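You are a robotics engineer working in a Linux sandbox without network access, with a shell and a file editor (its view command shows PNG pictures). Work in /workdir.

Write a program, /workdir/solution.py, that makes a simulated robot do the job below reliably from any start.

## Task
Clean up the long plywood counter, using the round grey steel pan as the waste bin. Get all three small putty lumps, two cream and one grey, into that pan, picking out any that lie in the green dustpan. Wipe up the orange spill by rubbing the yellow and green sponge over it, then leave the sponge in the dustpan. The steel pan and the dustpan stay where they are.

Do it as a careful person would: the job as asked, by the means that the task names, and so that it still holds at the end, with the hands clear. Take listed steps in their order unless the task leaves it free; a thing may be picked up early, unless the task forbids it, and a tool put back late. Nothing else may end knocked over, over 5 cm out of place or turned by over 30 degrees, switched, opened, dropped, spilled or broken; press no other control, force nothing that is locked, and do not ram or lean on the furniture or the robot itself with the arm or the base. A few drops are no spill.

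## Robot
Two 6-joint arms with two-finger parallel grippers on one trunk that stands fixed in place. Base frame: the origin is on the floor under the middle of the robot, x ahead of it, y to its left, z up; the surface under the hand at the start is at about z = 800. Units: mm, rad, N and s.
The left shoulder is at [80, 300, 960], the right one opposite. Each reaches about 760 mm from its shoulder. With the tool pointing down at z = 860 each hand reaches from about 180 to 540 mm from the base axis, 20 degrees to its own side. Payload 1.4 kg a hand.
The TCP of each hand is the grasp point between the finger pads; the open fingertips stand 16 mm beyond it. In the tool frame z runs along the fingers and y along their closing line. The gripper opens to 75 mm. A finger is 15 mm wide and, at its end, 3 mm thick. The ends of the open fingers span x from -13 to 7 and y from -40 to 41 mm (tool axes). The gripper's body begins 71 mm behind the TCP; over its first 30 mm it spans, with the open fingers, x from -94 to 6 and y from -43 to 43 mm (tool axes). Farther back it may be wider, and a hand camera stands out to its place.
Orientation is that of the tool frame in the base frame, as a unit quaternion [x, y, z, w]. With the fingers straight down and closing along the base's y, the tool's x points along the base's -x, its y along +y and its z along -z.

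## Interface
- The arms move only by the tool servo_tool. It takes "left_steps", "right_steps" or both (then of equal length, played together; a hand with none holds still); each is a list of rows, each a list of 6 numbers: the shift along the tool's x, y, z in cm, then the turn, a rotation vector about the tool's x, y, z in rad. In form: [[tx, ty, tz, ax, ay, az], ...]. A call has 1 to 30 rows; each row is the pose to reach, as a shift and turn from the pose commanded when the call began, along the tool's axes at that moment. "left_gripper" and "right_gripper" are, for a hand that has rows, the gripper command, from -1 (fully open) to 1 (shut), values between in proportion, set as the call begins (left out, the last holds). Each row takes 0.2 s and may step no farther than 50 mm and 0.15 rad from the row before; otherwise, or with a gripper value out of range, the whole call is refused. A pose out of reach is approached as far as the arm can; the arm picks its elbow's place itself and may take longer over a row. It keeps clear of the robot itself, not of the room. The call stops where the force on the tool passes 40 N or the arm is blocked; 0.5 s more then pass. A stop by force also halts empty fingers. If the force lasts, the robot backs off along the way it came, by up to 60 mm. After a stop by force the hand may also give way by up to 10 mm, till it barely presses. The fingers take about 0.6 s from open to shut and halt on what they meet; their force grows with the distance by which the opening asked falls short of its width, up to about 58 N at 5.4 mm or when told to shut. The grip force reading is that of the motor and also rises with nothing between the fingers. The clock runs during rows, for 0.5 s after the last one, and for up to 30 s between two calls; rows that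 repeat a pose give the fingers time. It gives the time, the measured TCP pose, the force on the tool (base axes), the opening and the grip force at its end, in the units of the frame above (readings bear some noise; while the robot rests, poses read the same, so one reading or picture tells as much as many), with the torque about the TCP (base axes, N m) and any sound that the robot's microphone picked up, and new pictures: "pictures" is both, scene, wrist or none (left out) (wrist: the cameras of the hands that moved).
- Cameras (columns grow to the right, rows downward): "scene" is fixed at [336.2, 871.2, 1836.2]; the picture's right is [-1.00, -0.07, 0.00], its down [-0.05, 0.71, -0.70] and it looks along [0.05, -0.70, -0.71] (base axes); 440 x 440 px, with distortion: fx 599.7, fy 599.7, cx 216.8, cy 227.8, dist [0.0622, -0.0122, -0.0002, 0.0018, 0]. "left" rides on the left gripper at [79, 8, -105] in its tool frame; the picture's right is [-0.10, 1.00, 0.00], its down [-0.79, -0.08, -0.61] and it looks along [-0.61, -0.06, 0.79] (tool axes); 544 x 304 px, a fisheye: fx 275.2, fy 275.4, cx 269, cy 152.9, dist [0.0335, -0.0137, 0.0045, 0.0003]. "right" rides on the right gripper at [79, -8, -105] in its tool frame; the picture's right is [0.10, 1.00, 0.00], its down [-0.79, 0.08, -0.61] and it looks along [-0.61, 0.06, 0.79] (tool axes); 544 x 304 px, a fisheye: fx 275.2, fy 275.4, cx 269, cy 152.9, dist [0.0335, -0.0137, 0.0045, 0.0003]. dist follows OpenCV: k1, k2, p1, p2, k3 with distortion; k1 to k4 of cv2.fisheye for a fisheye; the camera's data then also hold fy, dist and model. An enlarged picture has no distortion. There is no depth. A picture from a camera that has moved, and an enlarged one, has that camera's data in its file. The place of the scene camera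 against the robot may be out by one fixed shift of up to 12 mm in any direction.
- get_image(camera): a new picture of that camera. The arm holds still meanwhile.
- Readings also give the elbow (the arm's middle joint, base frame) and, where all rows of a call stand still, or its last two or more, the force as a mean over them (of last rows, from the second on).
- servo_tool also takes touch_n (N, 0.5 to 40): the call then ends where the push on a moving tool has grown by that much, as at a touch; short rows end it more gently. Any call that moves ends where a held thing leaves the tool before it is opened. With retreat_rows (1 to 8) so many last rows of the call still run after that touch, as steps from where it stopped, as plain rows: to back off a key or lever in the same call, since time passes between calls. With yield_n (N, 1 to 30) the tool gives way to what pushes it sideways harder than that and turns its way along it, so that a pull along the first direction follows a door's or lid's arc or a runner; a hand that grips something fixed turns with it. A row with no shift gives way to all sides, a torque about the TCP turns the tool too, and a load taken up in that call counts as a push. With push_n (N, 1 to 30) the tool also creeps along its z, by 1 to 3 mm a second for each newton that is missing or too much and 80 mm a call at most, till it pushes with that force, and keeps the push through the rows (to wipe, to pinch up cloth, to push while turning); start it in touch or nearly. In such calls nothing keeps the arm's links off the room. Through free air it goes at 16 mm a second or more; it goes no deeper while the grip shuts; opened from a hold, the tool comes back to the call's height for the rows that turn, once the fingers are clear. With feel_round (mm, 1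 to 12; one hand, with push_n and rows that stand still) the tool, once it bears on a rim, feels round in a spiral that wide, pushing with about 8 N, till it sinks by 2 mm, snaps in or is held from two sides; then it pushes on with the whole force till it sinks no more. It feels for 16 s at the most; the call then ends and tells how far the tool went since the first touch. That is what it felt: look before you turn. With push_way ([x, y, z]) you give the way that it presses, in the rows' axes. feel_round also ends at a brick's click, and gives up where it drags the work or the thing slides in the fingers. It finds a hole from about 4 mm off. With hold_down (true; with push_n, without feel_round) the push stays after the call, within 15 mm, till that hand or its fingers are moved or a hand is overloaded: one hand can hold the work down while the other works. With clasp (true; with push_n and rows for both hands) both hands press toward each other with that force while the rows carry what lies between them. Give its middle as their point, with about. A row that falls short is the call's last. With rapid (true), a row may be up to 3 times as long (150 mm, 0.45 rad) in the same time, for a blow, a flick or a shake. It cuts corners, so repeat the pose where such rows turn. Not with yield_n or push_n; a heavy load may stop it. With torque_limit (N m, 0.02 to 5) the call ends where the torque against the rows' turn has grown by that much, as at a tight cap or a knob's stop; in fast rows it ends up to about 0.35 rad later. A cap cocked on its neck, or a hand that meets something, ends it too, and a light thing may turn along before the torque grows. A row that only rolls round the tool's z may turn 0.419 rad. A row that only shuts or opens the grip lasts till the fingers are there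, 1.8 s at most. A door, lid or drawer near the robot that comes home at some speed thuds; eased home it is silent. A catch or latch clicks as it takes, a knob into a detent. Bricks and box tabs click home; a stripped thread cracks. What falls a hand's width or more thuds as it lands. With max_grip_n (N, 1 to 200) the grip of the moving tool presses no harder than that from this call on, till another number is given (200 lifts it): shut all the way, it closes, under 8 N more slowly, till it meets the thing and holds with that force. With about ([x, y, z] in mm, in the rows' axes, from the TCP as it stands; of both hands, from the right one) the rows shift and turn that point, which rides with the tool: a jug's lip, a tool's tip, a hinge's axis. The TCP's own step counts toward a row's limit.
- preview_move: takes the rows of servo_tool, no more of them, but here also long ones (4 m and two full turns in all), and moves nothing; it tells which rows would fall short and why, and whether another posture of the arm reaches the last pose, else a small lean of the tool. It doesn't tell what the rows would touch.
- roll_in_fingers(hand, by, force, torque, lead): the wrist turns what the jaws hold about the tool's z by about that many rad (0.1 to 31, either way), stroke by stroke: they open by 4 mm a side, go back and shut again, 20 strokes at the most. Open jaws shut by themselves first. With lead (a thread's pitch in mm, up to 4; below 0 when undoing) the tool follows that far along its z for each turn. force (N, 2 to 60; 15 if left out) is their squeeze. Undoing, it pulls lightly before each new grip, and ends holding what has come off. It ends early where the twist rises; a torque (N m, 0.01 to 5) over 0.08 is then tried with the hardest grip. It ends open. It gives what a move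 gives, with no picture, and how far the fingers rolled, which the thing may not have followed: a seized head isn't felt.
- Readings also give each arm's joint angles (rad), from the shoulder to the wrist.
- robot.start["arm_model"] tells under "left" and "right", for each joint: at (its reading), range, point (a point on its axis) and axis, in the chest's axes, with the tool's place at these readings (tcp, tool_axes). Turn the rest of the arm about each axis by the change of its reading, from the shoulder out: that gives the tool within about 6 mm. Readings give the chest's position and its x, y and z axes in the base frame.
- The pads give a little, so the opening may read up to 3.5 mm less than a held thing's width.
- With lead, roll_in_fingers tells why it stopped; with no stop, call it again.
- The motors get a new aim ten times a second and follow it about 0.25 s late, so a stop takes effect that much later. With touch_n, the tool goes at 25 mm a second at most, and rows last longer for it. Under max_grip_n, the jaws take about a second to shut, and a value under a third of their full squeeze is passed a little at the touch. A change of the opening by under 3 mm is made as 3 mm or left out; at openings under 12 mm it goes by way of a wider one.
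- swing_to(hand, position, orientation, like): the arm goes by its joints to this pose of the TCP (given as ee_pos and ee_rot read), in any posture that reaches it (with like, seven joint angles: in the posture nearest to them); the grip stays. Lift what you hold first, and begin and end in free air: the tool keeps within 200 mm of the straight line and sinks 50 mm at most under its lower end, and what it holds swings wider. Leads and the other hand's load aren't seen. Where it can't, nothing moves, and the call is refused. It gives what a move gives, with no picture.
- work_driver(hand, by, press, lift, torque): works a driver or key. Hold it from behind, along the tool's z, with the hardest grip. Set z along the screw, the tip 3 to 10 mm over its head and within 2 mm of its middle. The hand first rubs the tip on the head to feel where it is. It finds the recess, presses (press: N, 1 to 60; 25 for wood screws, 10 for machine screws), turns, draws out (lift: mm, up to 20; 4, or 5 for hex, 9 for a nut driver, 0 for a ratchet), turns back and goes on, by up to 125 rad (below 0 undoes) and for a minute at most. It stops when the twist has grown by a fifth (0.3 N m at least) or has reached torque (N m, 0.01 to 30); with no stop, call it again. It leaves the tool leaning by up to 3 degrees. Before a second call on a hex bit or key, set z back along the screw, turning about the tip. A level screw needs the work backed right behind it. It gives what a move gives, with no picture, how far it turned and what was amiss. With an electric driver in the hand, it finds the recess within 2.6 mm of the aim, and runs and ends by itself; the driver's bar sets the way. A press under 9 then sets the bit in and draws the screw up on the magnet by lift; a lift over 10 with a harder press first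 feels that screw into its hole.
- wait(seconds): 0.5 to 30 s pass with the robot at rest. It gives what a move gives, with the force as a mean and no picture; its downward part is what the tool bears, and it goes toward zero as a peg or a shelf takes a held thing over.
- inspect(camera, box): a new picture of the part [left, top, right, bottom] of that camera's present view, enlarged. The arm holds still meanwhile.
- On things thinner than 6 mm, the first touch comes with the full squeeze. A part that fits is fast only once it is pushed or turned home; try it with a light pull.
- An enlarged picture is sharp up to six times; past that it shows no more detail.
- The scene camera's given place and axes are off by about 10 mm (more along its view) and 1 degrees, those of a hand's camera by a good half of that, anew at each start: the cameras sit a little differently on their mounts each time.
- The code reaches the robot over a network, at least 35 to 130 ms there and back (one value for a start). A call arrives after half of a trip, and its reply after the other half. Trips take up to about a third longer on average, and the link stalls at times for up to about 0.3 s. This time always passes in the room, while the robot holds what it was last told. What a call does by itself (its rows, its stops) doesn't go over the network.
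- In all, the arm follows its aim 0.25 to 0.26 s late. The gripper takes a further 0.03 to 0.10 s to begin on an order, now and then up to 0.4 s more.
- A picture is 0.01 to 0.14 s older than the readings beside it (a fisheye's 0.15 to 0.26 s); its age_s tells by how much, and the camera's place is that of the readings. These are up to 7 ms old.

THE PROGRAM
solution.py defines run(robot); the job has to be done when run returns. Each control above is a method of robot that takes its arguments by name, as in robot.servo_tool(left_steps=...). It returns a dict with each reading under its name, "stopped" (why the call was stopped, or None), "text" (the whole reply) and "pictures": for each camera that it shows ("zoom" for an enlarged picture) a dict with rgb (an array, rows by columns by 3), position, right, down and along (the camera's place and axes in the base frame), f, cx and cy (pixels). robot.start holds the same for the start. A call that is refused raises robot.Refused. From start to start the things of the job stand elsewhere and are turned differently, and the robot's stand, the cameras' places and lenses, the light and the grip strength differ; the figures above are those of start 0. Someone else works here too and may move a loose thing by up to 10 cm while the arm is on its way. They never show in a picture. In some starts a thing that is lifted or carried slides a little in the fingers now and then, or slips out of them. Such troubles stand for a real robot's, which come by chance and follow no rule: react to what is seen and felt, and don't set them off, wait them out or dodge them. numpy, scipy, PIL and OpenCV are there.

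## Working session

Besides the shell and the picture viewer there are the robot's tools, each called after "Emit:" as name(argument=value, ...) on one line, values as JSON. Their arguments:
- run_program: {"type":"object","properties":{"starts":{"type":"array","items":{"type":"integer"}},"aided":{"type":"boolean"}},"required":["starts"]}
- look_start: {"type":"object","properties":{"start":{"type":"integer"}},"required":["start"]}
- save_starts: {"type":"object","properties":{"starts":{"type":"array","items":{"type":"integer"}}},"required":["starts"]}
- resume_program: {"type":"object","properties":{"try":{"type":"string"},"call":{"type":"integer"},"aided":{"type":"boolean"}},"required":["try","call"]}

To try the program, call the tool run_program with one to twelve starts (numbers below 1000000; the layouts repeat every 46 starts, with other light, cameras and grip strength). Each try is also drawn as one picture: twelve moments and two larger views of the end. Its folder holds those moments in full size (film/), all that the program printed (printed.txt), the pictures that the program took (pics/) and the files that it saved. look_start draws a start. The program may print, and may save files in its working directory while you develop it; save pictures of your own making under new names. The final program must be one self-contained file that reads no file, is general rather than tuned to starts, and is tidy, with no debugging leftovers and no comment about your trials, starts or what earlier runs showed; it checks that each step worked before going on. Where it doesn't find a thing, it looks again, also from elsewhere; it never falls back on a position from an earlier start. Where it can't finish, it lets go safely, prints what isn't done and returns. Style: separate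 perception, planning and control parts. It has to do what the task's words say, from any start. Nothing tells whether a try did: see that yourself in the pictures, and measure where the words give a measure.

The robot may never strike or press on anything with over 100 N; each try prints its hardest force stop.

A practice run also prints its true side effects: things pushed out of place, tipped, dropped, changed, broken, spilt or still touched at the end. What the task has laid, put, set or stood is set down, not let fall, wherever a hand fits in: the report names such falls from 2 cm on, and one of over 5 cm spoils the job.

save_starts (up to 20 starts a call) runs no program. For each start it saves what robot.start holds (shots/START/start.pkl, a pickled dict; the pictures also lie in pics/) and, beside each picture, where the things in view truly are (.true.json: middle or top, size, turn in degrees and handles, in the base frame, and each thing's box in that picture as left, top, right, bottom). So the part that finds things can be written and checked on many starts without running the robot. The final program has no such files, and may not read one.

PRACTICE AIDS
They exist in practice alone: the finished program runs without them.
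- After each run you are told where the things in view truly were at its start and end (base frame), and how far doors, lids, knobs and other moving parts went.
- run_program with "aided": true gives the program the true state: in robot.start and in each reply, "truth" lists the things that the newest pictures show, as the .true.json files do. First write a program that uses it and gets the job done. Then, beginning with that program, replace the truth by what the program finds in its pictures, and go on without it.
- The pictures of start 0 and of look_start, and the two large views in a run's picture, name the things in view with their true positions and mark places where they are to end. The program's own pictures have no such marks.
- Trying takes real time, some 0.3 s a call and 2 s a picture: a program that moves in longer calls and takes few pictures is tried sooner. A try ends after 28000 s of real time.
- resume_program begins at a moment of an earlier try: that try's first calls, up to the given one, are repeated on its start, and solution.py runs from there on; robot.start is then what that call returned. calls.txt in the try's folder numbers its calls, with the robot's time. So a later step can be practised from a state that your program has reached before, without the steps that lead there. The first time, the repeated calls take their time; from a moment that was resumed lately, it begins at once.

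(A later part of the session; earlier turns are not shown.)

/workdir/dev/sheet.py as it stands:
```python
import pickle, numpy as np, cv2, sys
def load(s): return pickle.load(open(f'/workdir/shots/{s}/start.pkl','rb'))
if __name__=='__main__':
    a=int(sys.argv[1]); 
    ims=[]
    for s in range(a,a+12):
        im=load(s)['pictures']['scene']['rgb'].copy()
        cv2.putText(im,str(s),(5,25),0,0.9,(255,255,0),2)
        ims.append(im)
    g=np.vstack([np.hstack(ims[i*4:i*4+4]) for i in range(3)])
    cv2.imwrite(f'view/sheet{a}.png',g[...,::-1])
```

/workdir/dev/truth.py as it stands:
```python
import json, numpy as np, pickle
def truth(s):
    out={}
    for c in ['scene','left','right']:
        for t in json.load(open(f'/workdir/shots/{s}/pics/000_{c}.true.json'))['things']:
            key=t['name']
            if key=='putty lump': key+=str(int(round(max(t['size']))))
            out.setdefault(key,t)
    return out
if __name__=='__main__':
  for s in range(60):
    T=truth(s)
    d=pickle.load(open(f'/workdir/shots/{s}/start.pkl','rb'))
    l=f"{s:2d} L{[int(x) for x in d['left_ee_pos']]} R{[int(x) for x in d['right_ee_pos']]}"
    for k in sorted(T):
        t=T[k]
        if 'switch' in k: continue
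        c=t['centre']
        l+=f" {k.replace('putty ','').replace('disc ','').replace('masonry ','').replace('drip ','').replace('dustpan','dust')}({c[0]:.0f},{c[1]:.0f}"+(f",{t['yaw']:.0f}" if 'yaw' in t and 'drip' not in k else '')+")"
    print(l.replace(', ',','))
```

```bash
cd /workdir; cat > dev/sheetw.py <<'E'
import sys; sys.path.insert(0,'dev')
from sheet import *
cam=sys.argv[1]; ss=[int(x) for x in sys.argv[2:]]
ims=[]
for s in ss:
    im=load(s)['pictures'][cam]['rgb'].copy()
    cv2.putText(im,str(s),(5,25),0,0.9,(255,255,0),2)
    ims.append(im)
g=np.vstack([np.hstack(ims[i*3:i*3+3]) for i in range(len(ims)//3)])
cv2.imwrite(f'view/w.png',g[...,::-1])
E
python3 dev/sheetw.py left 1 2 4 7 13 14 17 19 20 23 29 38; python3 - <<'E'
import sys; sys.path.insert(0,'/workdir/dev')
from truth import *
for s in range(46):
    T=truth(s); c=np.array(T['sponge']['corners']); e=c[2]-c[1]; f=c[1]-c[0]
    if np.linalg.norm(f[:2])>np.linalg.norm(e[:2]): e,f=f,e
    print(s, round((np.degrees(np.arctan2(e[1],e[0]))+90)%180-90), np.round([np.linalg.norm(e[:2]),np.linalg.norm(f[:2])]), T['sponge']['top_z'],T['drip pan']['size'],end=' | ')
print({k for s in range(60) for k in truth(s)})
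E
```

```text
0 8 [90. 60.] 832.0 [140.0, 136.0, 51.0] | 1 -46 [90. 60.] 832.0 [140.0, 136.0, 51.0] | 2 3 [90. 60.] 832.0 [140.0, 136.0, 51.0] | 3 -1 [89. 60.] 832.0 [140.0, 136.0, 51.0] | 4 -86 [89. 60.] 832.0 [140.0, 136.0, 51.0] | 5 -86 [90. 60.] 832.0 [140.0, 136.0, 51.0] | 6 49 [89. 60.] 832.0 [140.0, 136.0, 51.0] | 7 -75 [90. 59.] 832.0 [140.0, 136.0, 51.0] | 8 -82 [90. 60.] 832.0 [140.0, 136.0, 51.0] | 9 74 [90. 59.] 832.0 [140.0, 136.0, 51.0] | 10 72 [89. 59.] 832.0 [140.0, 136.0, 51.0] | 11 -2 [90. 59.] 832.0 [140.0, 136.0, 51.0] | 12 -65 [89. 60.] 832.0 [140.0, 136.0, 51.0] | 13 -7 [90. 59.] 832.0 [140.0, 136.0, 51.0] | 14 86 [90. 60.] 832.0 [140.0, 136.0, 51.0] | 15 84 [90. 59.] 832.0 [140.0, 136.0, 51.0] | 16 11 [90. 60.] 832.0 [140.0, 136.0, 51.0] | 17 -75 [90. 59.] 832.0 [140.0, 136.0, 51.0] | 18 61 [90. 60.] 832.0 [140.0, 136.0, 51.0] | 19 3 [89. 60.] 832.0 [140.0, 136.0, 51.0] | 20 65 [89. 60.] 832.0 [140.0, 136.0, 51.0] | 21 49 [89. 60.] 832.0 [140.0, 136.0, 51.0] | 22 89 [89. 60.] 832.0 [140.0, 136.0, 51.0] | 23 16 [89. 60.] 832.0 [140.0, 136.0, 51.0] | 24 -89 [89. 60.] 832.0 [140.0, 136.0, 51.0] | 25 89 [90. 60.] 832.0 [140.0, 136.0, 51.0] | 26 83 [90. 59.] 832.0 [140.0, 136.0, 51.0] | 27 0 [90. 60.] 832.0 [140.0, 136.0, 51.0] | 28 -74 [89. 60.] 832.0 [140.0, 136.0, 51.0] | 29 22 [90. 61.] 832.0 [140.0, 136.0, 51.0] | 30 -45 [90. 60.] 832.0 [140.0, 136.0, 51.0] | 31 84 [90. 59.] 832.0 [140.0, 136.0, 51.0] | 32 38 [89. 60.] 832.0 [140.0, 136.0, 51.0] | 33 -61 [90. 60.] 832.0 [140.0, 136.0, 51.0] | 34 3 [89. 60.] 832.0 [140.0, 136.0, 51.0] | 35 11 [90. 60.] 832.0 [140.0, 136.0, 51.0] | 36 -84 [90. 60.] 832.0 [140.0, 136.0, 51.0] | 37 19 [90. 60.] 832.0 [140.0, 136.0, 51.0] | 38 80 [89. 60.] 832.0 [140.0, 136.0, 51.0] | 39 89 [90. 60.] 832.0 [140.0, 136.0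, 51.0] | 40 -37 [90. 60.] 832.0 [140.0, 136.0, 51.0] | 41 -21 [90. 60.] 832.0 [140.0, 136.0, 51.0] | 42 0 [90. 60.] 832.0 [140.0, 136.0, 51.0] | 43 69 [90. 60.] 832.0 [140.0, 136.0, 51.0] | 44 27 [90. 60.] 832.0 [140.0, 136.0, 51.0] | 45 84 [90. 60.] 832.0 [140.0, 136.0, 51.0] | {'drip pan', 'socket box plug', 'putty lump70', 'masonry bit', 'putty lump50', 'disc sander', 'dustpan', 'putty lump36', 'disc sander switch', 'sponge'}
```

View /workdir/view/w.png

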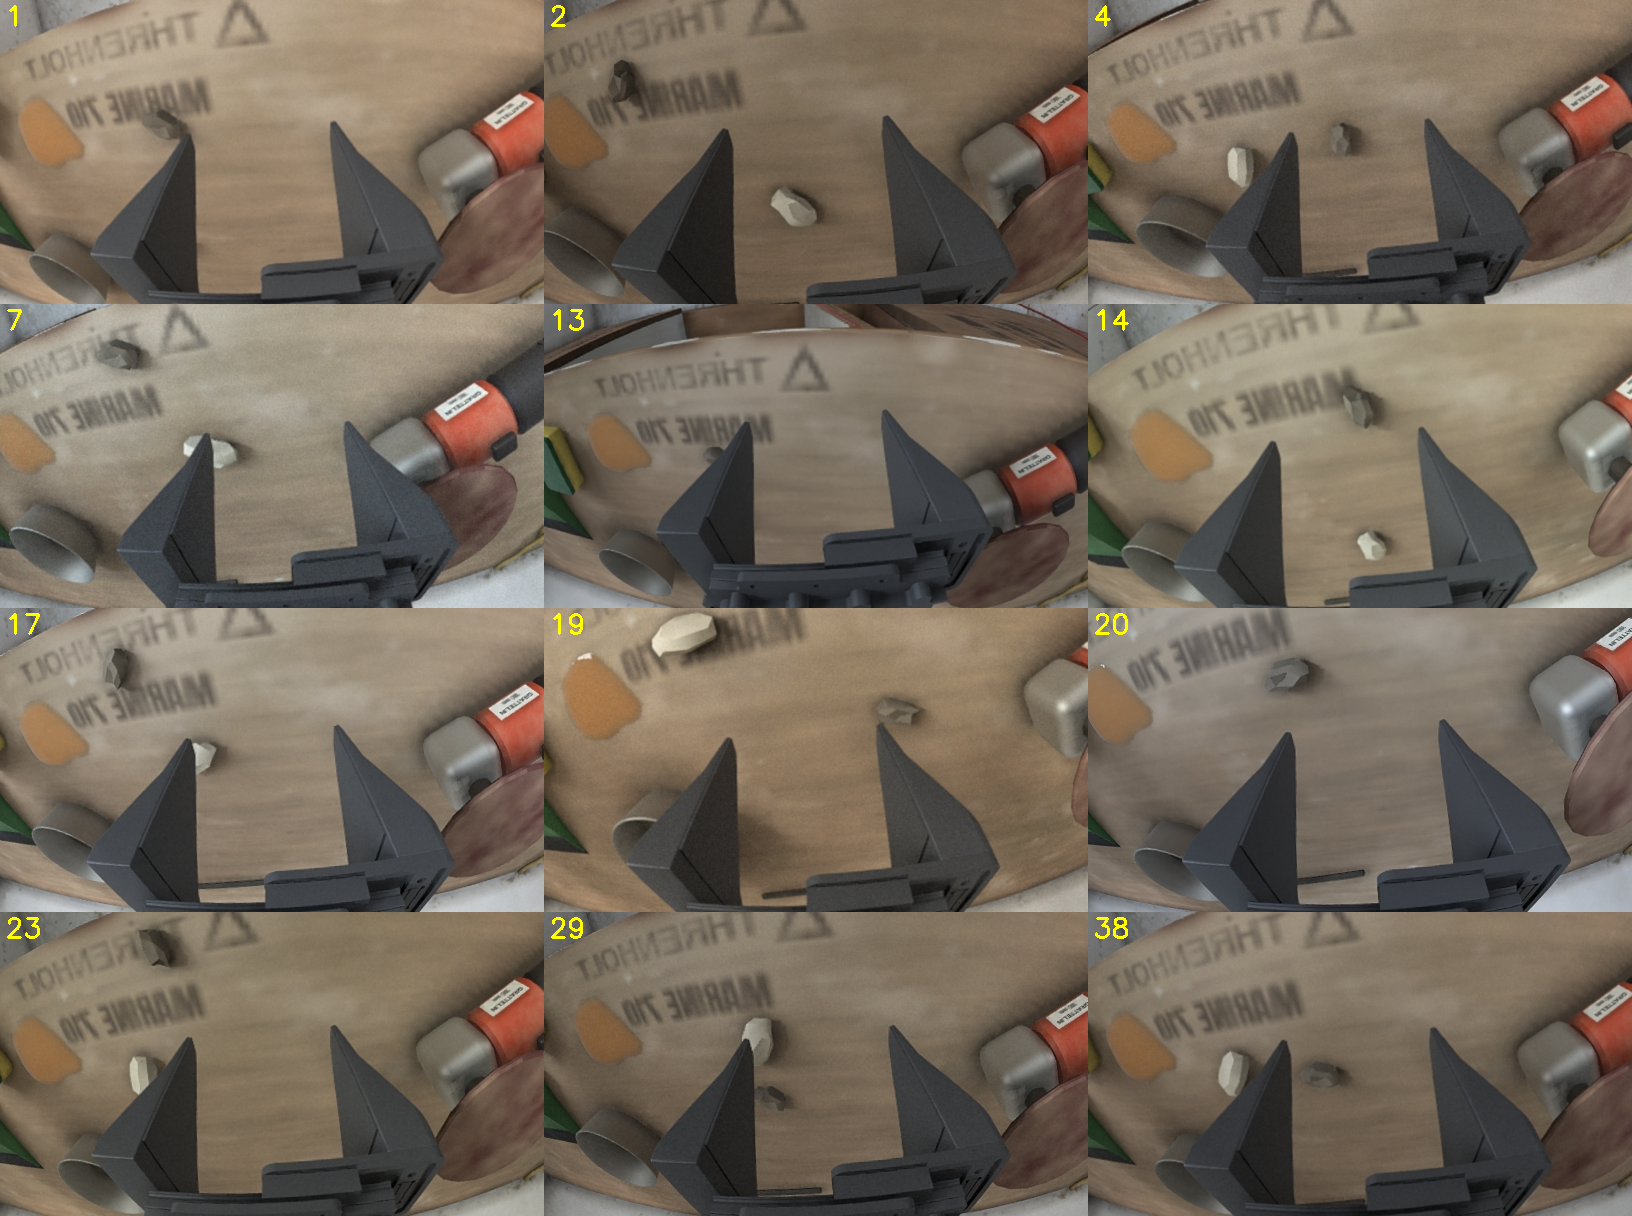

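```bash
cd /workdir; python3 - <<'E'
import sys; sys.path.insert(0,'/workdir/dev')
from sheet import *
from scipy.spatial.transform import Rotation as Ro
np.set_printoptions(precision=3,suppress=True,linewidth=200)
for s in list(range(0,16)):
    d=load(s)
    l=f'{s} '
    for h in ['left','right']:
        p=d['pictures'][h]; R=Ro.from_quat(d[h+'_ee_rot']).as_matrix()
        l+=f"{np.round(R.T@(p['position']-d[h+'_ee_pos']))} {R.T@p['along']} f{p['f']} {p['rgb'].shape[:2]} "
    p=d['pictures']['scene']
    print(l, np.round(p['position']), p['f'],p['model'],p['rgb'].shape[:2])
print({(load(s)['pictures'][h]['model'],load(s)['pictures'][h]['rgb'].shape) for s in range(60) for h in ['left','right','scene']})
print(load(3)['arm_model']['right']); print(load(3)['text'])
print([ (s,load(s)['chest position']) for s in range(0,60,7)])
E
```

```text
0 [  79.    7. -104.] [-0.609 -0.059  0.791] f275.2 (304, 544) [  78.   -8. -105.] [-0.609  0.058  0.791] f275.2 (304, 544)  [ 336.  871. 1836.] 599.7 radial (440, 440)
1 [  80.    8. -103.] [-0.611 -0.059  0.789] f275.2 (304, 544) [  81.   -9. -105.] [-0.61   0.062  0.79 ] f275.2 (304, 544)  [ 419. -584. 1662.] 460.2 radial (440, 440)
2 [  79.    8. -104.] [-0.608 -0.06   0.792] f275.2 (304, 544) [  80.   -7. -105.] [-0.609  0.059  0.791] f275.2 (304, 544)  [ 523.  776. 1900.] 599.7 radial (440, 440)
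3 [  79.    7. -104.] [-0.609 -0.06   0.791] f275.2 (304, 544) [  78.   -8. -105.] [-0.608  0.061  0.792] f275.2 (304, 544)  [  68. -163. 1818.] 459.5 radial (440, 440)
4 [  79.    8. -104.] [-0.609 -0.059  0.791] f275.2 (304, 544) [  80.   -7. -105.] [-0.609  0.06   0.791] f275.2 (304, 544)  [ 453. -545. 1696.] 431.9 radial (440, 440)
5 [  79.    9. -104.] [-0.609 -0.059  0.791] f275.2 (304, 544) [  80.   -7. -105.] [-0.61   0.061  0.79 ] f275.2 (304, 544)  [-664.  926. 1824.] 599.7 radial (440, 440)
6 [  79.    9. -104.] [-0.607 -0.059  0.792] f275.2 (304, 544) [  81.   -6. -105.] [-0.608  0.058  0.792] f275.2 (304, 544)  [  10. -571. 1694.] 419.8 radial (440, 440)
7 [  79.    8. -104.] [-0.61  -0.059  0.791] f275.2 (304, 544) [  80.   -7. -105.] [-0.609  0.061  0.791] f275.2 (304, 544)  [  16. -561. 1665.] 390.6 radial (440, 440)
8 [  80.    8. -104.] [-0.609 -0.058  0.791] f275.2 (304, 544) [  81.   -8. -105.] [-0.609  0.06   0.791] f275.2 (304, 544)  [ 465. 1191. 2014.] 599.7 radial (440, 440)
9 [  80.    8. -104.] [-0.608 -0.062  0.792] f275.2 (304, 544) [  79.   -9. -105.] [-0.608  0.059  0.792] f275.2 (304, 544)  [-177. -627. 1916.] 572.7 radial (440, 440)
10 [  79.    8. -104.] [-0.609 -0.059  0.791] f275.2 (304, 544) [  79.   -7. -104.] [-0.61   0.061  0.79 ] f275.2 (304, 544)  [ 365.  748. 1894.] 599.7 radial (440, 440)
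11 [  80.    8. -103.] [-0.611 -0.06   0.789] f275.2 (304, 544) [  81.   -9. -105.] [-0.61  0.06  0.79] f275.2 (304, 544)  [ 225. -268. 1852.] 434.6 radial (440, 440)
12 [  79.    8. -104.] [-0.61  -0.057  0.79 ] f275.2 (304, 544) [  80.   -6. -105.] [-0.61   0.063  0.79 ] f275.2 (304, 544)  [ 683.  884. 1816.] 599.7 radial (440, 440)
13 [  79.    8. -104.] [-0.611 -0.061  0.79 ] f275.2 (304, 544) [  79.   -6. -105.] [-0.61   0.058  0.791] f275.2 (304, 544)  [ 536. -116. 1836.] 431.2 radial (440, 440)
14 [  79.    9. -104.] [-0.607 -0.061  0.792] f275.2 (304, 544) [  81.   -7. -105.] [-0.608  0.06   0.792] f275.2 (304, 544)  [-252.  602. 1843.] 599.7 radial (440, 440)
15 [  80.    7. -104.] [-0.609 -0.06   0.791] f275.2 (304, 544) [  79.   -9. -104.] [-0.61   0.059  0.79 ] f275.2 (304, 544)  [ 102. -570. 1706.] 414.1 radial (440, 440)
{('fisheye', (304, 544, 3)), ('radial', (440, 440, 3))}
{'at': [-0.77667, 0.47002, 0.0, 1.61164, 1.04702, 1.5804, -0.77528], 'range': [[-2.58309, 3.01942], [-1.53589, 2.05949], [0.0, 0.0], [0.03491, 3.05433], [-1.53589, 1.53589], [0.03491, 3.10669], [-2.05949, 2.05949]], 'point': [[60.0, -300.0, -40.9], [74.3, -314.0, 0.0], [74.3, -314.0, 0.0], [159.5, -397.8, 235.4], [332.9, -568.2, 168.0], [361.8, -596.6, 94.5], [333.7, -569.4, 58.7]], 'axis': [[0.0, 0.0, 1.0], [0.7009, 0.7132, 0.0], [0.0, 0.0, 0.0], [0.7009, 0.7132, 0.0], [0.7009, 0.7132, 0.0], [-0.7132, 0.7009, -0.0131], [0.0026, -0.016, -0.9999]], 'slides': [False, False, False, False, False, False, False], 'tcp': [290.0, -571.5, -72.4], 'tool_axes': [[-1.0, 0.0014, -0.0027], [0.0015, 0.9999, -0.016], [0.0026, -0.016, -0.9999]]}
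t: 0.0
left_ee_pos: [397.6, 299.2, 885.7]
left_ee_rot: [0.005, 1.0, 0.003, 0.001]
left_contact_force: [-0.2, -1.2, -0.3]
left_moment: [-0.03, -0.03, 0.03]
left_finger_gap: 75.0
left_gripper_force: 0.1
left_joint angles: [0.005, 0.466, 0.0, 1.625, 1.049, 1.576, -0.005]
left_elbow: [199.1, 298.9, 1195.9]
right_ee_pos: [290.1, -571.5, 887.6]
right_ee_rot: [0.001, 1.0, -0.008, 0.002]
right_contact_force: [0.8, 0.2, 0.3]
right_moment: [-0.03, 0.0, 0.0]
right_finger_gap: 75.0
right_gripper_force: 0.0
right_joint angles: [-0.777, 0.469, 0.0, 1.611, 1.047, 1.58, -0.775]
right_elbow: [159.9, -398.1, 1195.0]
chest position: [-0.1, -0.1, 960.0]
chest axes: [[1.0, 0.0, 0.0], [0.0, 1.0, 0.0], [0.0, 0.0, 1.0]]
[(0, [0.2, -0.0, 959.9]), (7, [-0.2, 0.1, 960.1]), (14, [0.1, -0.1, 960.0]), (21, [0.0, 0.1, 959.9]), (28, [-0.1, -0.1, 960.0]), (35, [0.1, -0.1, 959.9]), (42, [-0.2, -0.0, 960.0]), (49, [0.1, -0.1, 959.9]), (56, [0.0, 0.1, 960.0])]
```

```bash
cd /workdir; cat > dev/cam.py <<'E'
import numpy as np, cv2
def camR(p): 
    R=np.stack([p['right'],p['down'],p['along']],1); u,_,v=np.linalg.svd(R); return u@v
def proj_c(p,X):
    X=np.atleast_2d(X); k=p.get('dist')
    if p.get('model')=='fisheye':
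        r=np.hypot(X[:,0],X[:,1])+1e-9; th=np.arctan2(r,X[:,2]); t2=th*th
        d=th*(1+t2*(k[0]+t2*(k[1]+t2*(k[2]+t2*k[3]))))
        x=X[:,0]/r*d; y=X[:,1]/r*d
    else:
        x=X[:,0]/X[:,2]; y=X[:,1]/X[:,2]
        if k is not None:
            r2=x*x+y*y; g=1+r2*(k[0]+r2*(k[1]+r2*k[4]))
            x,y=x*g+2*k[2]*x*y+k[3]*(r2+2*x*x), y*g+k[2]*(r2+2*y*y)+2*k[3]*x*y
    return np.stack([p['f']*x+p['cx'],p.get('fy',p['f'])*y+p['cy']],1)
def proj(p,X): return proj_c(p,(np.atleast_2d(X)-p['position'])@camR(p))
def ray_c(p,uv):
    uv=np.atleast_2d(uv).astype(float); k=p.get('dist')
    x=(uv[:,0]-p['cx'])/p['f']; y=(uv[:,1]-p['cy'])/p.get('fy',p['f'])
    if p.get('model')=='fisheye':
        d=np.hypot(x,y)+1e-9; th=d.copy()
        for i in range(10):
            t2=th*th; th=d/(1+t2*(k[0]+t2*(k[1]+t2*(k[2]+t2*k[3]))))
        return np.stack([x/d*np.sin(th),y/d*np.sin(th),np.cos(th)],1)
    if k is not None:
        x0,y0=x.copy(),y.copy()
        for i in range(10):
            r2=x*x+y*y; g=1+r2*(k[0]+r2*(k[1]+r2*k[4]))
            x,y=(x0-(2*k[2]*x*y+k[3]*(r2+2*x*x)))/g,(y0-(k[2]*(r2+2*y*y)+2*k[3]*x*y))/g
    v=np.stack([x,y,np.ones_like(x)],1); return v/np.linalg.norm(v,axis=1,keepdims=True)
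def hit(p,uv,z):
    v=ray_c(p,uv)@camR(p).T; t=(z-p['position'][2])/v[:,2]; return p['position']+v*t[:,None]
def ortho(p,x0,x1,y0,y1,z=800,res=1.0,rgb=None):
    xs=np.arange(x1,x0,-res); ys=np.arange(y1,y0,-res)
    X,Y=np.meshgrid(xs,ys,indexing='ij')
    P=np.stack([X.ravel(),Y.ravel(),np.full(X.size,z)],1)
    uv=proj(p,P).astype(np.float32).reshape(*X.shape,2)
    return cv2.remap(p['rgb'] if rgb is None else rgb,uv[...,0],uv[...,1],cv2.INTER_LINEAR)
E
python3 - <<'E'
import sys,json; sys.path.insert(0,'/workdir/dev')
from sheet import *; from cam import *
np.set_printoptions(precision=0,suppress=True,linewidth=200)
for s in range(0,24):
    d=load(s); l=f'{s:2d} '
    for c in ['left','right','scene']:
        p=d['pictures'][c]; l+=c[0].upper()+': '
        for t in json.load(open(f'/workdir/shots/{s}/pics/000_{c}.true.json'))['things']:
            if t['name']=='putty lump':
                b=t['box']; uv=[(b[0]+b[2])/2,(b[1]+b[3])/2]
                if b[0]<0 or b[2]>544: continue
                e=hit(p,uv,t['centre'][2])[0]-t['centre']
                if c!='scene' and abs(t['centre'][1]-p['position'][1])>250: continue
                l+=f"{e[:2]} "
    print(l)
E
```

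```text
 0 L: [-11.  -2.] [-9.  6.] R: [-16. -15.] S: [-39. -10.] [-27.   3.] [-38.  -3.] Traceback (most recent call last):
  File "<stdin>", line 10, in <module>
KeyError: 'box'
```

```bash
cd /workdir; python3 - <<'E'
import sys,json; sys.path.insert(0,'/workdir/dev')
from sheet import *; from cam import *
np.set_printoptions(precision=0,suppress=True,linewidth=200)
for s in range(0,24):
    d=load(s); l=f'{s:2d} '
    for c in ['left','right','scene']:
        p=d['pictures'][c]; l+=c[0].upper()+': '
        for t in json.load(open(f'/workdir/shots/{s}/pics/000_{c}.true.json'))['things']:
            if t['name']=='putty lump' and 'box' in t:
                b=t['box']; uv=[(b[0]+b[2])/2,(b[1]+b[3])/2]
                if b[0]<0 or b[2]>544: continue
                e=hit(p,uv,t['centre'][2])[0]-t['centre']
                if c!='scene' and abs(t['centre'][1]-p['position'][1])>250: continue
                l+=f"{e[:2]} "
    print(l)
E
```

```text
 0 L: [-11.  -2.] [-9.  6.] R: [-16. -15.] S: [-39. -10.] [-27.   3.] [-38.  -3.] 
 1 L: [10. -1.] R: [-6.  3.] S: [ 4. -4.] [ 0. -0.] [ 2. -4.] 
 2 L: [ 14. -12.] [ -2. -10.] R: [-5. -3.] S: [22. 31.] [16. 17.] [16. 19.] 
 3 L: [ 3. -2.] [  6. -10.] R: S: [-4. -0.] [-6. -4.] [-4. -5.] 
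 4 L: [-5. 13.] [-8.  4.] R: [-22.   2.] S: [10.  0.] [16. -3.] [19. -4.] 
 5 L: [-8. -1.] R: [-29. -23.] S: [57. -9.] [49.  6.] [41. -1.] 
 6 L: [-5.  2.] R: [-11.  18.] S: [-2.  9.] [-3. 19.] [-2. 19.] 
 7 L: [-7.  6.] [3. 3.] R: S: [-18.   5.] [-21.   8.] [-17.  12.] 
 8 L: [-3.  2.] R: [ -5. -13.] S: [-8. -4.] [-7.  1.] [-15.   2.] 
 9 L: [-13.   2.] [-9. 18.] R: [-10. -11.] S: [ 6. 42.] [ 3. 54.] [ 3. 49.] 
10 L: [1. 5.] [-1.  2.] R: [  9. -20.] S: [-10. -27.] [ -3. -22.] [ -5. -22.] 
11 L: [ 2. -7.] [-1.  8.] R: S: [  9. -24.] [ -2. -27.] [  1. -25.] 
12 L: [-4. -3.] R: [6. 5.] S: [  2. -15.] [  5. -14.] [  5. -12.] 
13 L: [-22.  10.] R: [-1. -5.] S: [-1. 16.] [-1. 20.] [ 0. 23.] 
14 L: [ 6. 12.] [ 4. -4.] R: [-10. -19.] S: [-8. 27.] [-1. 20.] [-2. 16.] 
15 L: [  2. -18.] [-6. -9.] R: S: [-18.  15.] [-23.  10.] [-20.  16.] 
16 L: [8. 6.] [18.  1.] R: [-10.   1.] S: [ -5. -20.] [-17. -11.] [ -2. -10.] 
17 L: [-9. 11.] [-2. -1.] R: [-5. -4.] S: [5. 5.] [ 6. 19.] [ 5. 22.] 
18 L: [-9. 14.] R: [-8.  8.] S: [-13.   0.] [-23.  -0.] [-23.   2.] 
19 L: [ 7. -4.] [-2. -4.] R: [-19.  -4.] S: [-29. -20.] [-28. -14.] [-28. -12.] 
20 L: [-6.  2.] R: [ -4. -11.] S: [  2. -23.] [ -2. -12.] [ -7. -12.] 
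21 L: [ 2. -2.] [5. 1.] R: [  4. -18.] S: [  2. -30.] [  3. -14.] [ -2. -16.] 
22 L: [32.  5.] [ 1. -3.] R: [13. 28.] S: [13. 19.] [13. 21.] [ 2. 17.] 
23 L: [1. 4.] [ 4. -3.] R: [ 7. 12.] S: [ 9. 11.] [ 7. 13.] 
```

```bash
cd /workdir; cat > dev/chroma.py <<'E'
import sys; sys.path.insert(0,'dev')
from sheet import *
ims=[]
for s in [1,4,7,14,19,20,29,38,13]:
    im=load(s)['pictures']['left']['rgb'].astype(np.float32)
    im=cv2.GaussianBlur(im,(0,0),1.2)
    c=np.log(im[...,0]+4)-np.log(im[...,2]+4)
    m=np.median(c[30:200,150:400])
    print(s,round(float(m),3))
    v=np.clip((c-m)*500+160,0,255).astype(np.uint8)
    v=cv2.cvtColor(v,cv2.COLOR_GRAY2RGB)
    cv2.putText(v,str(s),(5,25),0,0.9,(255,255,0),2)
    ims.append(v)
g=np.vstack([np.hstack(ims[i*3:i*3+3]) for i in range(len(ims)//3)])
cv2.imwrite(f'view/w.png',g[...,::-1])
E
python3 dev/chroma.py
```

```text
1 0.288
4 0.265
7 0.172
14 0.222
19 0.375
20 0.18
29 0.255
38 0.249
13 0.177
```

View /workdir/view/w.png

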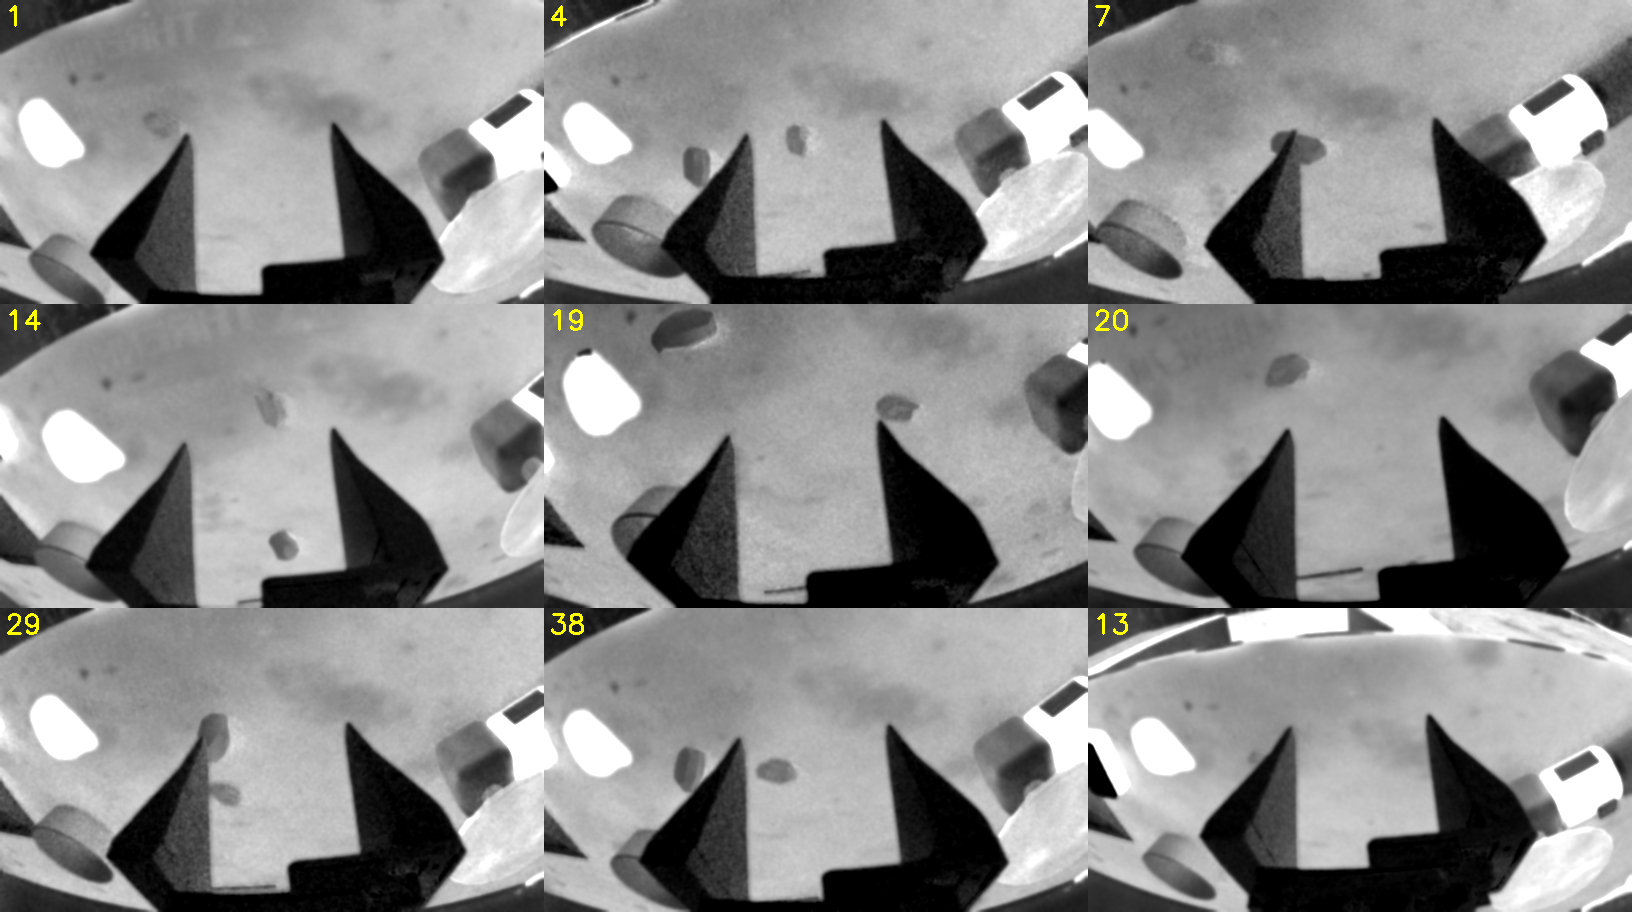

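```bash
cd /workdir; cat > dev/base.py <<'E'
import numpy as np, cv2, pickle, time
from scipy.spatial.transform import Rotation as Rot
np.set_printoptions(precision=1,suppress=True,linewidth=200)
DOWN=np.diag([-1.,1,-1])
def rot(axis,a): return Rot.from_rotvec(np.asarray(axis,float)*a).as_matrix()
def ori(yaw=0,pitch=0,side=0):
    return rot([0,0,1],np.radians(yaw))@rot([0,1,0],-np.radians(pitch))@rot([1,0,0],np.radians(side))@DOWN
LOG=[]
class R:
    def __init__(s,robot):
        s.r=robot; s.last=robot.start; s.cmd={h:s.pose(h) for h in('left','right')}
        LOG.append(('start',{},robot.start))
    def pose(s,h): return np.array(s.last[h+'_ee_pos']),Rot.from_quat(s.last[h+'_ee_rot']).as_matrix()
    def call(s,name,**k):
        r=getattr(s.r,name)(**k); LOG.append((name,k,r))
        if 'left_ee_pos' in r or 'right_ee_pos' in r: s.last={**s.last,**r}
        return r
    def go(s,targets,step=35,grip={},hold=0,**k):
        n=1
        for h,(p,Q) in targets.items():
            p0,R0=s.cmd[h]; n=max(n,np.linalg.norm(np.array(p)-p0)/step,Rot.from_matrix(R0.T@Q).magnitude()/0.1)
        n=min(int(np.ceil(n)),28)
        for h,(p,Q) in targets.items():
            p0,R0=s.cmd[h]; d=R0.T@(np.array(p)-p0)/10; w=Rot.from_matrix(R0.T@Q).as_rotvec()
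            k[h+'_steps']=[list(map(float,np.r_[d,w]*min(i+1,n)/n)) for i in range(n+hold)]
            if h in grip: k[h+'_gripper']=grip[h]
        r=s.call('servo_tool',**k)
        for h,(p,Q) in targets.items():
            s.cmd[h]=(np.array(p,float),Q)
            pm,Rm=s.pose(h)
            print(f"t{r['t']:.1f} {h} cmd {np.array(p,float)} err {pm-p} rot {np.degrees(Rot.from_matrix(Rm@Q.T).as_rotvec())} F {r[h+'_contact_force']} gap {r[h+'_finger_gap']} gf {r[h+'_gripper_force']} stop {r['stopped']}")
            if r['stopped']: s.cmd[h]=(pm,Rm); print(r['text'][:400])
        return r
def save():
    pickle.dump(LOG,open('log.pkl','wb'))
E
cat > dev/e1.py <<'E'
def run(robot):
    a=R(robot)
    try:
        a.go({'left':([300,300,1000],ori(0,0)),'right':([300,-300,1000],ori(0,0))},pictures='both')
        a.go({'left':([300,150,1000],ori(0,0)),'right':([300,-200,1000],ori(0,0))},pictures='wrist')
        a.go({'left':([420,200,1000],ori(0,10)),'right':([420,-200,1000],ori(0,10))},pictures='wrist')
        a.go({'left':([420,200,1000],ori(-90,0)),'right':([420,-200,1000],ori(90,0))},pictures='both')
        r=a.call('inspect',camera='scene',box=[100,150,300,350])
        r=a.call('inspect',camera='left',box=[200,50,340,190])
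        print({k:v for k,v in r['pictures']['zoom'].items() if k!='rgb'},r['pictures']['zoom']['rgb'].shape, r.keys())
        a.go({'left':([420,350,900],ori(0,0)),'right':([350,-300,1000],ori(0,0))},pictures='wrist')
        a.go({'left':([420,350,850],ori(0,0))},pictures='wrist')
        a.go({'left':([420,350,835],ori(0,0))})
        for z in range(831,800,-3):
            a.go({'left':([420,350,z],ori(0,0))})
        a.go({'left':([420,350,850],ori(0,0))})
        r=a.go({'left':([420,350,790],ori(0,0))},step=4,touch_n=5)
        print(r['text'])
        a.go({'left':([420,350,850],ori(0,0))})
        r=a.go({'left':([420,350,790],ori(0,0))},step=4,touch_n=2)
        a.go({'left':([420,350,900],ori(0,0))},grip={'left':1},pictures='wrist')
        r=a.call('preview_move',left_steps=[[-30,0,0,0,0,0]]); print(r)
    finally: save()
E
cat dev/base.py dev/e1.py > solution.py
```

```text
(no output)
```

Emit:
run_program(starts=[0], aided=true)

```text
start 0: the program ran to its end; ended at 31 s after 26 calls; force stops 1, the hardest at 40 N; side effects: sponge was laid on the spill, not wiped over it; picture: runs/004_start0/film.png
truly, at the start (base frame, mm): putty lump middle [550.0, -270.0, 818.0], turned -90.0 degrees; drip pan middle [617.0, 20.0, 825.0], turned 158.0 degrees; putty lump middle [484.0, 295.0, 810.0], turned 60.0 degrees; putty lump middle [394.0, 182.0, 807.0], turned -145.0 degrees; sponge middle [397.0, -42.0, 816.0]; dustpan middle [512.0, -270.0, 832.0], turned 0.0 degrees; disc sander switch middle [476.0, 530.0, 871.0], slid to -0.0 (shut 0.0, open 12.0); disc sander middle [473.0, 536.0, 856.0], turned -58.0 degrees; masonry bit middle [770.0, 199.0, 805.0], turned -82.0 degrees
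truly, at the end (base frame, mm): putty lump middle [550.0, -270.0, 818.0], turned -90.0 degrees; drip pan middle [617.0, 20.0, 825.0], turned 158.0 degrees; putty lump middle [484.0, 295.0, 810.0], turned 60.0 degrees; putty lump middle [394.0, 182.0, 807.0], turned -145.0 degrees; sponge middle [397.0, -42.0, 816.0]; dustpan middle [512.0, -270.0, 832.0], turned 0.0 degrees; disc sander switch middle [475.0, 530.0, 871.0], slid to 0.0 (shut 0.0, open 12.0); disc sander middle [471.0, 536.0, 856.0], turned -46.0 degrees; masonry bit middle [770.0, 199.0, 805.0], turned -82.0 degrees
truly, parts that move: disc sander switch slides from 0 (shut) to 12 (open) mm: -0 at the start, -0 to -0 on the way, 0 at the end
[-0.6 -0.6 50.5] rot [-0.2  0.8 -0.1] F [-2.5, -0.6, -0.5] gap 75.0 gf 0.0 stop stopped in row 3 (left hand): the force on the tool changed by as much as was asked; the commanded pose now lies on the row's line, as far along as the tool got
t: 30.0
left_ee_pos: [419.4, 349.4, 840.5]
left_ee_rot: [0.001, 1.0, -0.002, -0.007]
left_contact_force: [-2.5, -0.6, -0.5]
left_moment: [0.02, -0.06, -0.02]
left_finger_gap: 75.0
left_gripper_force: 0.0
left_joint angles: [-0.122, 0.63, 0.0, 1.56, 0.967, 1.569, -0.124]
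left_elbow: [234.1, 320.9, 1172.9]
right_ee_pos: [351.5, -299.4, 999.7]
right_ee_rot: [-0.006, 1.0, 0.0, -0.002]
right_contact_fo
t31.1 left cmd [420. 350. 900.] err [-1.9 -0.1 -3.3] rot [-0.3  0.2  0.3] F [-0.1, 0.6, -2.2] gap 0.0 gf 41.4 stop None
{'stopped': None, 'text': 'left hand would fall short: row 1 (row 1: joint 4 at its end (1 is at the shoulder); short by 207.0 mm and 0.0 rad; no clear posture reaches the last pose from here)', 'left hand would fall short': 'row 1 (row 1: joint 4 at its end (1 is at the shoulder); short by 207.0 mm and 0.0 rad; no clear posture reaches the last pose from here)', 'truth': [{'name': 'putty lump', 'centre': [550.0, -270.0, 818.0], 'size': [70.0, 38.0, 28.0], 'yaw': -90.0, 'tilt': 0, 'foot_top_z': [804.0, 832.0]}, {'name': 'drip pan', 'centre': [617.0, 20.0, 825.0], 'size': [140.0, 136.0, 51.0], 'yaw': 158.0, 'tilt': 0, 'foot_top_z': [800.0, 851.0]}, {'name': 'putty lump', 'centre': [484.0, 295.0, 810.0], 'size': [50.0, 28.0, 20.0], 'yaw': 60.0, 'tilt': 0, 'foot_top_z': [800.0, 820.0]}, {'name': 'putty lump', 'centre': [394.0, 182.0, 807.0], 'size': [36.0, 20.0, 14.0], 'yaw': -145.0, 'tilt': 0, 'foot_top_z': [800.0, 814.0]}, {'name': 'sponge', 'centre': [397.0, -42.0, 816.0], 'corners': [[446.0, -65.0, 803.0], [437.0, -6.0, 817.0], [348.0, -19.0, 829.0], [357.0, -78.0, 803.0]], 'top_z': 832.0}, {'name': 'dustpan', 'centre': [512.0, -270.0, 832.0], 'size': [343.0, 245.0, 64.0], 'yaw': 0.0, 'tilt': 0, 'foot_top_z': [800.0, 864.0], 'handles': [[393.0, -270.0, 849.0]]}, {'name': 'disc sander switch', 'centre': [475.0, 530.0, 871.0], 'moves': 'slides', 'axis': [0.69, -0.72, 0.0], 'now': 0.0, 'shut_open': [0.0, 12.0]}, {'name': 'disc sander', 'centre': [471.0, 536.0, 856.0], 'size': [291.0, 122.0, 112.0], 'yaw': -46.0, 'tilt': 4, 'foot_top_z':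 [796.0, 916.0]}, {'name': 'masonry bit', 'centre': [770.0, 199.0, 805.0], 'size': [130.0, 10.0, 10.0], 'yaw': -82.0, 'tilt': 15, 'foot_top_z': [799.0, 811.0]}], 'pictures': {}}
```

```bash
cd /workdir; ls runs/004_start0 runs/004_start0/pics; cut -c1-260 runs/004_start0/printed.txt | grep -v "^left_\|^right_\|^chest"| head -60; cat runs/004_start0/calls.txt | cut -c1-150 | head -8
```

```text
runs/004_start0:
calls.txt
film
film.png
log.pkl
pics
printed.txt
solution.py

runs/004_start0/pics:
000_left.json
000_left.png
000_right.json
000_right.png
000_scene.json
000_scene.png
001_left.json
001_left.png
001_right.json
001_right.png
001_scene.json
001_scene.png
002_left.json
002_left.png
002_right.json
002_right.png
003_left.json
003_left.png
003_right.json
003_right.png
004_left.json
004_left.png
004_right.json
004_right.png
004_scene.json
004_scene.png
005_zoom.json
005_zoom.png
006_zoom.json
006_zoom.png
007_left.json
007_left.png
007_right.json
007_right.png
008_left.json
008_left.png
029_left.json
029_left.png
t1.6 left cmd [ 300.  300. 1000.] err [-1.1 -0.8 -5.2] rot [-0.2  0.5 -0.2] F [1.6, 1.0, -1.3] gap 75.0 gf 0.0 stop None
t1.6 right cmd [ 300. -300. 1000.] err [-0.3  0.4 -4.4] rot [-0.1  0.5  0.2] F [-0.3, 0.8, -1.5] gap 75.0 gf 0.0 stop None
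t3.2 left cmd [ 300.  150. 1000.] err [-2.2 -0.6 -0.8] rot [-0.6 -0.1 -0.3] F [-4.5, 2.9, -3.2] gap 75.0 gf 0.0 stop None
t3.2 right cmd [ 300. -200. 1000.] err [ 0.  -1.3 -1.2] rot [ 0.  -0.1  0.1] F [0.2, -1.5, -1.3] gap 75.0 gf 0.1 stop None
t4.7 left cmd [ 420.  200. 1000.] err [-3.1 -2.2  1.6] rot [-0.4  0.4  0.1] F [-8.6, 2.2, -4.8] gap 75.0 gf 0.1 stop None
t4.7 right cmd [ 420. -200. 1000.] err [-3.8  2.6 -0.4] rot [ 0.   0.5 -0.1] F [-8.0, -1.7, -3.6] gap 75.0 gf 0.1 stop None
t8.5 left cmd [ 420.  200. 1000.] err [ 2.2 -0.9 -2.1] rot [-0.2 -0.   0.6] F [7.8, -2.0, 4.2] gap 75.0 gf 0.0 stop None
t8.5 right cmd [ 420. -200. 1000.] err [ 0.9  0.1 -2.1] rot [ 0.1  0.1 -0.5] F [4.0, 1.4, 1.9] gap 75.0 gf 0.1 stop None
{'position': array([ 429.3,  277.6, 1101.3]), 'right': array([ 1. , -0.1, -0. ]), 'down': array([-0.1, -0.8,  0.6]), 'along': array([-0.1, -0.6, -0.8]), 'f': 1002.6, 'cx': 267.6, 'cy': 402.5, 'age_s': 0.17} (544, 544, 3) dict_keys(['stopped', 'text', '3.64 tim
t12.6 left cmd [420. 350. 900.] err [ 1.2 -0.9  5.9] rot [ 0.3 -0.8 -0.7] F [-1.4, -1.0, 0.3] gap 75.0 gf 0.0 stop None
t12.6 right cmd [ 350. -300. 1000.] err [ 1.4  0.4 -0.4] rot [0.  0.2 0.6] F [0.6, 1.6, 0.0] gap 75.0 gf 0.1 stop None
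t13.9 left cmd [420. 350. 850.] err [ 1.6 -1.  12.8] rot [ 0.6 -0.9 -0.7] F [2.4, 0.2, 0.9] gap 75.0 gf 0.1 stop stopped in row 2 (left hand): the force on the tool passed its limit at 40 N (the readings are from after the stop); the commanded pose is now the 
t: 13.9
t14.8 left cmd [420. 350. 835.] err [10.9  0.8 22.8] rot [ 1.  -3.2 -0.3] F [-4.1, -2.7, 9.2] gap 74.7 gf 0.0 stop None
t15.6 left cmd [420. 350. 831.] err [11.1  0.9 26.1] rot [ 1.3 -3.2 -0.3] F [-1.8, -2.0, 11.9] gap 74.7 gf 0.0 stop None
t16.5 left cmd [420. 350. 828.] err [15.4  1.4 27.1] rot [ 1.6 -4.2 -0.5] F [-0.5, -2.4, 11.6] gap 74.7 gf 0.1 stop None
t17.3 left cmd [420. 350. 825.] err [17.8  1.9 28.5] rot [ 1.8 -5.  -0.5] F [-1.3, -3.7, 10.8] gap 74.7 gf 0.0 stop None
t18.1 left cmd [420. 350. 822.] err [20.8  1.8 29.1] rot [ 2.1 -5.7 -0.6] F [-2.0, -2.5, 11.2] gap 74.7 gf 0.1 stop None
t19.0 left cmd [420. 350. 819.] err [22.9  1.9 30.1] rot [ 2.2 -6.2 -0.7] F [-3.1, -3.5, 11.6] gap 74.7 gf 0.1 stop None
t19.8 left cmd [420. 350. 816.] err [25.3  1.5 30.2] rot [ 2.1 -6.8 -0.9] F [-1.7, -3.2, 10.5] gap 74.7 gf 0.0 stop None
t20.6 left cmd [420. 350. 813.] err [14.5 -0.3 13.7] rot [ 1.1 -3.8 -1. ] F [0.0, -1.0, 2.8] gap 75.0 gf 0.1 stop None
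t21.4 left cmd [420. 350. 810.] err [2.2 1.1 6.2] rot [ 0.7 -0.7 -0.6] F [0.1, 0.3, 1.8] gap 75.0 gf 0.1 stop None
t22.3 left cmd [420. 350. 807.] err [2.4 1.2 8.9] rot [ 0.8 -0.7 -0.5] F [-0.7, -1.0, 5.5] gap 75.0 gf 0.1 stop None
t23.1 left cmd [420. 350. 804.] err [ 2.5  1.1 11.9] rot [ 0.8 -0.7 -0.3] F [1.6, -0.3, 6.0] gap 75.0 gf 0.0 stop None
t24.0 left cmd [420. 350. 801.] err [ 2.5  1.2 14.7] rot [ 0.8 -0.7 -0.3] F [0.9, -1.0, 7.3] gap 75.0 gf 0.0 stop None
t25.0 left cmd [420. 350. 850.] err [-4.5  0.8 -6.9] rot [ 0.5  1.3 -0.3] F [0.5, -0.5, -2.6] gap 75.0 gf 0.0 stop None
t28.0 left cmd [420. 350. 790.] err [ 0.   1.4 26.9] rot [ 0.5 -0.1 -0.3] F [-3.2, 0.0, -0.5] gap 75.0 gf 0.0 stop stopped in row 12 (left hand): the force on the tool changed by as much as was asked; the commanded pose now lies on the row's line, as far along
t: 28.0
t: 28.0
left joints allow a turn about the tool's z of: [1.92, -2.269]
stops so far: 1, the hardest at 40 N
stopped in row 12 (left hand): the force on the tool changed by as much as was asked; the commanded pose now lies on the row's line, as far along as the tool got
t28.8 left cmd [420. 350. 850.] err [-3.8 -0.6 -7.8] rot [-0.3  1.6  0. ] F [-1.3, 0.0, -2.0] gap 75.0 gf 0.0 stop None
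t30.0 left cmd [420. 350. 790.] err [-0.6 -0.6 50.5] rot [-0.2  0.8 -0.1] F [-2.5, -0.6, -0.5] gap 75.0 gf 0.0 stop stopped in row 3 (left hand): the force on the tool changed by as much as was asked; the commanded pose now lies on the row's line, as far along
t: 30.0
t31.1 left cmd [420. 350. 900.] err [-1.9 -0.1 -3.3] rot [-0.3  0.2  0.3] F [-0.1, 0.6, -2.2] gap 0.0 gf 41.4 stop None
{'stopped': None, 'text': 'left hand would fall short: row 1 (row 1: joint 4 at its end (1 is at the shoulder); short by 207.0 mm and 0.0 rad; no clear posture reaches the last pose from here)', 'left hand would fall short': 'row 1 (row 1: joint 4 at its end (
1 1.6 s servo_tool
2 3.2 s servo_tool
3 4.7 s servo_tool
4 8.5 s servo_tool
5 8.6 s inspect
6 8.8 s inspect
7 12.6 s servo_tool
8 13.9 s servo_tool
```

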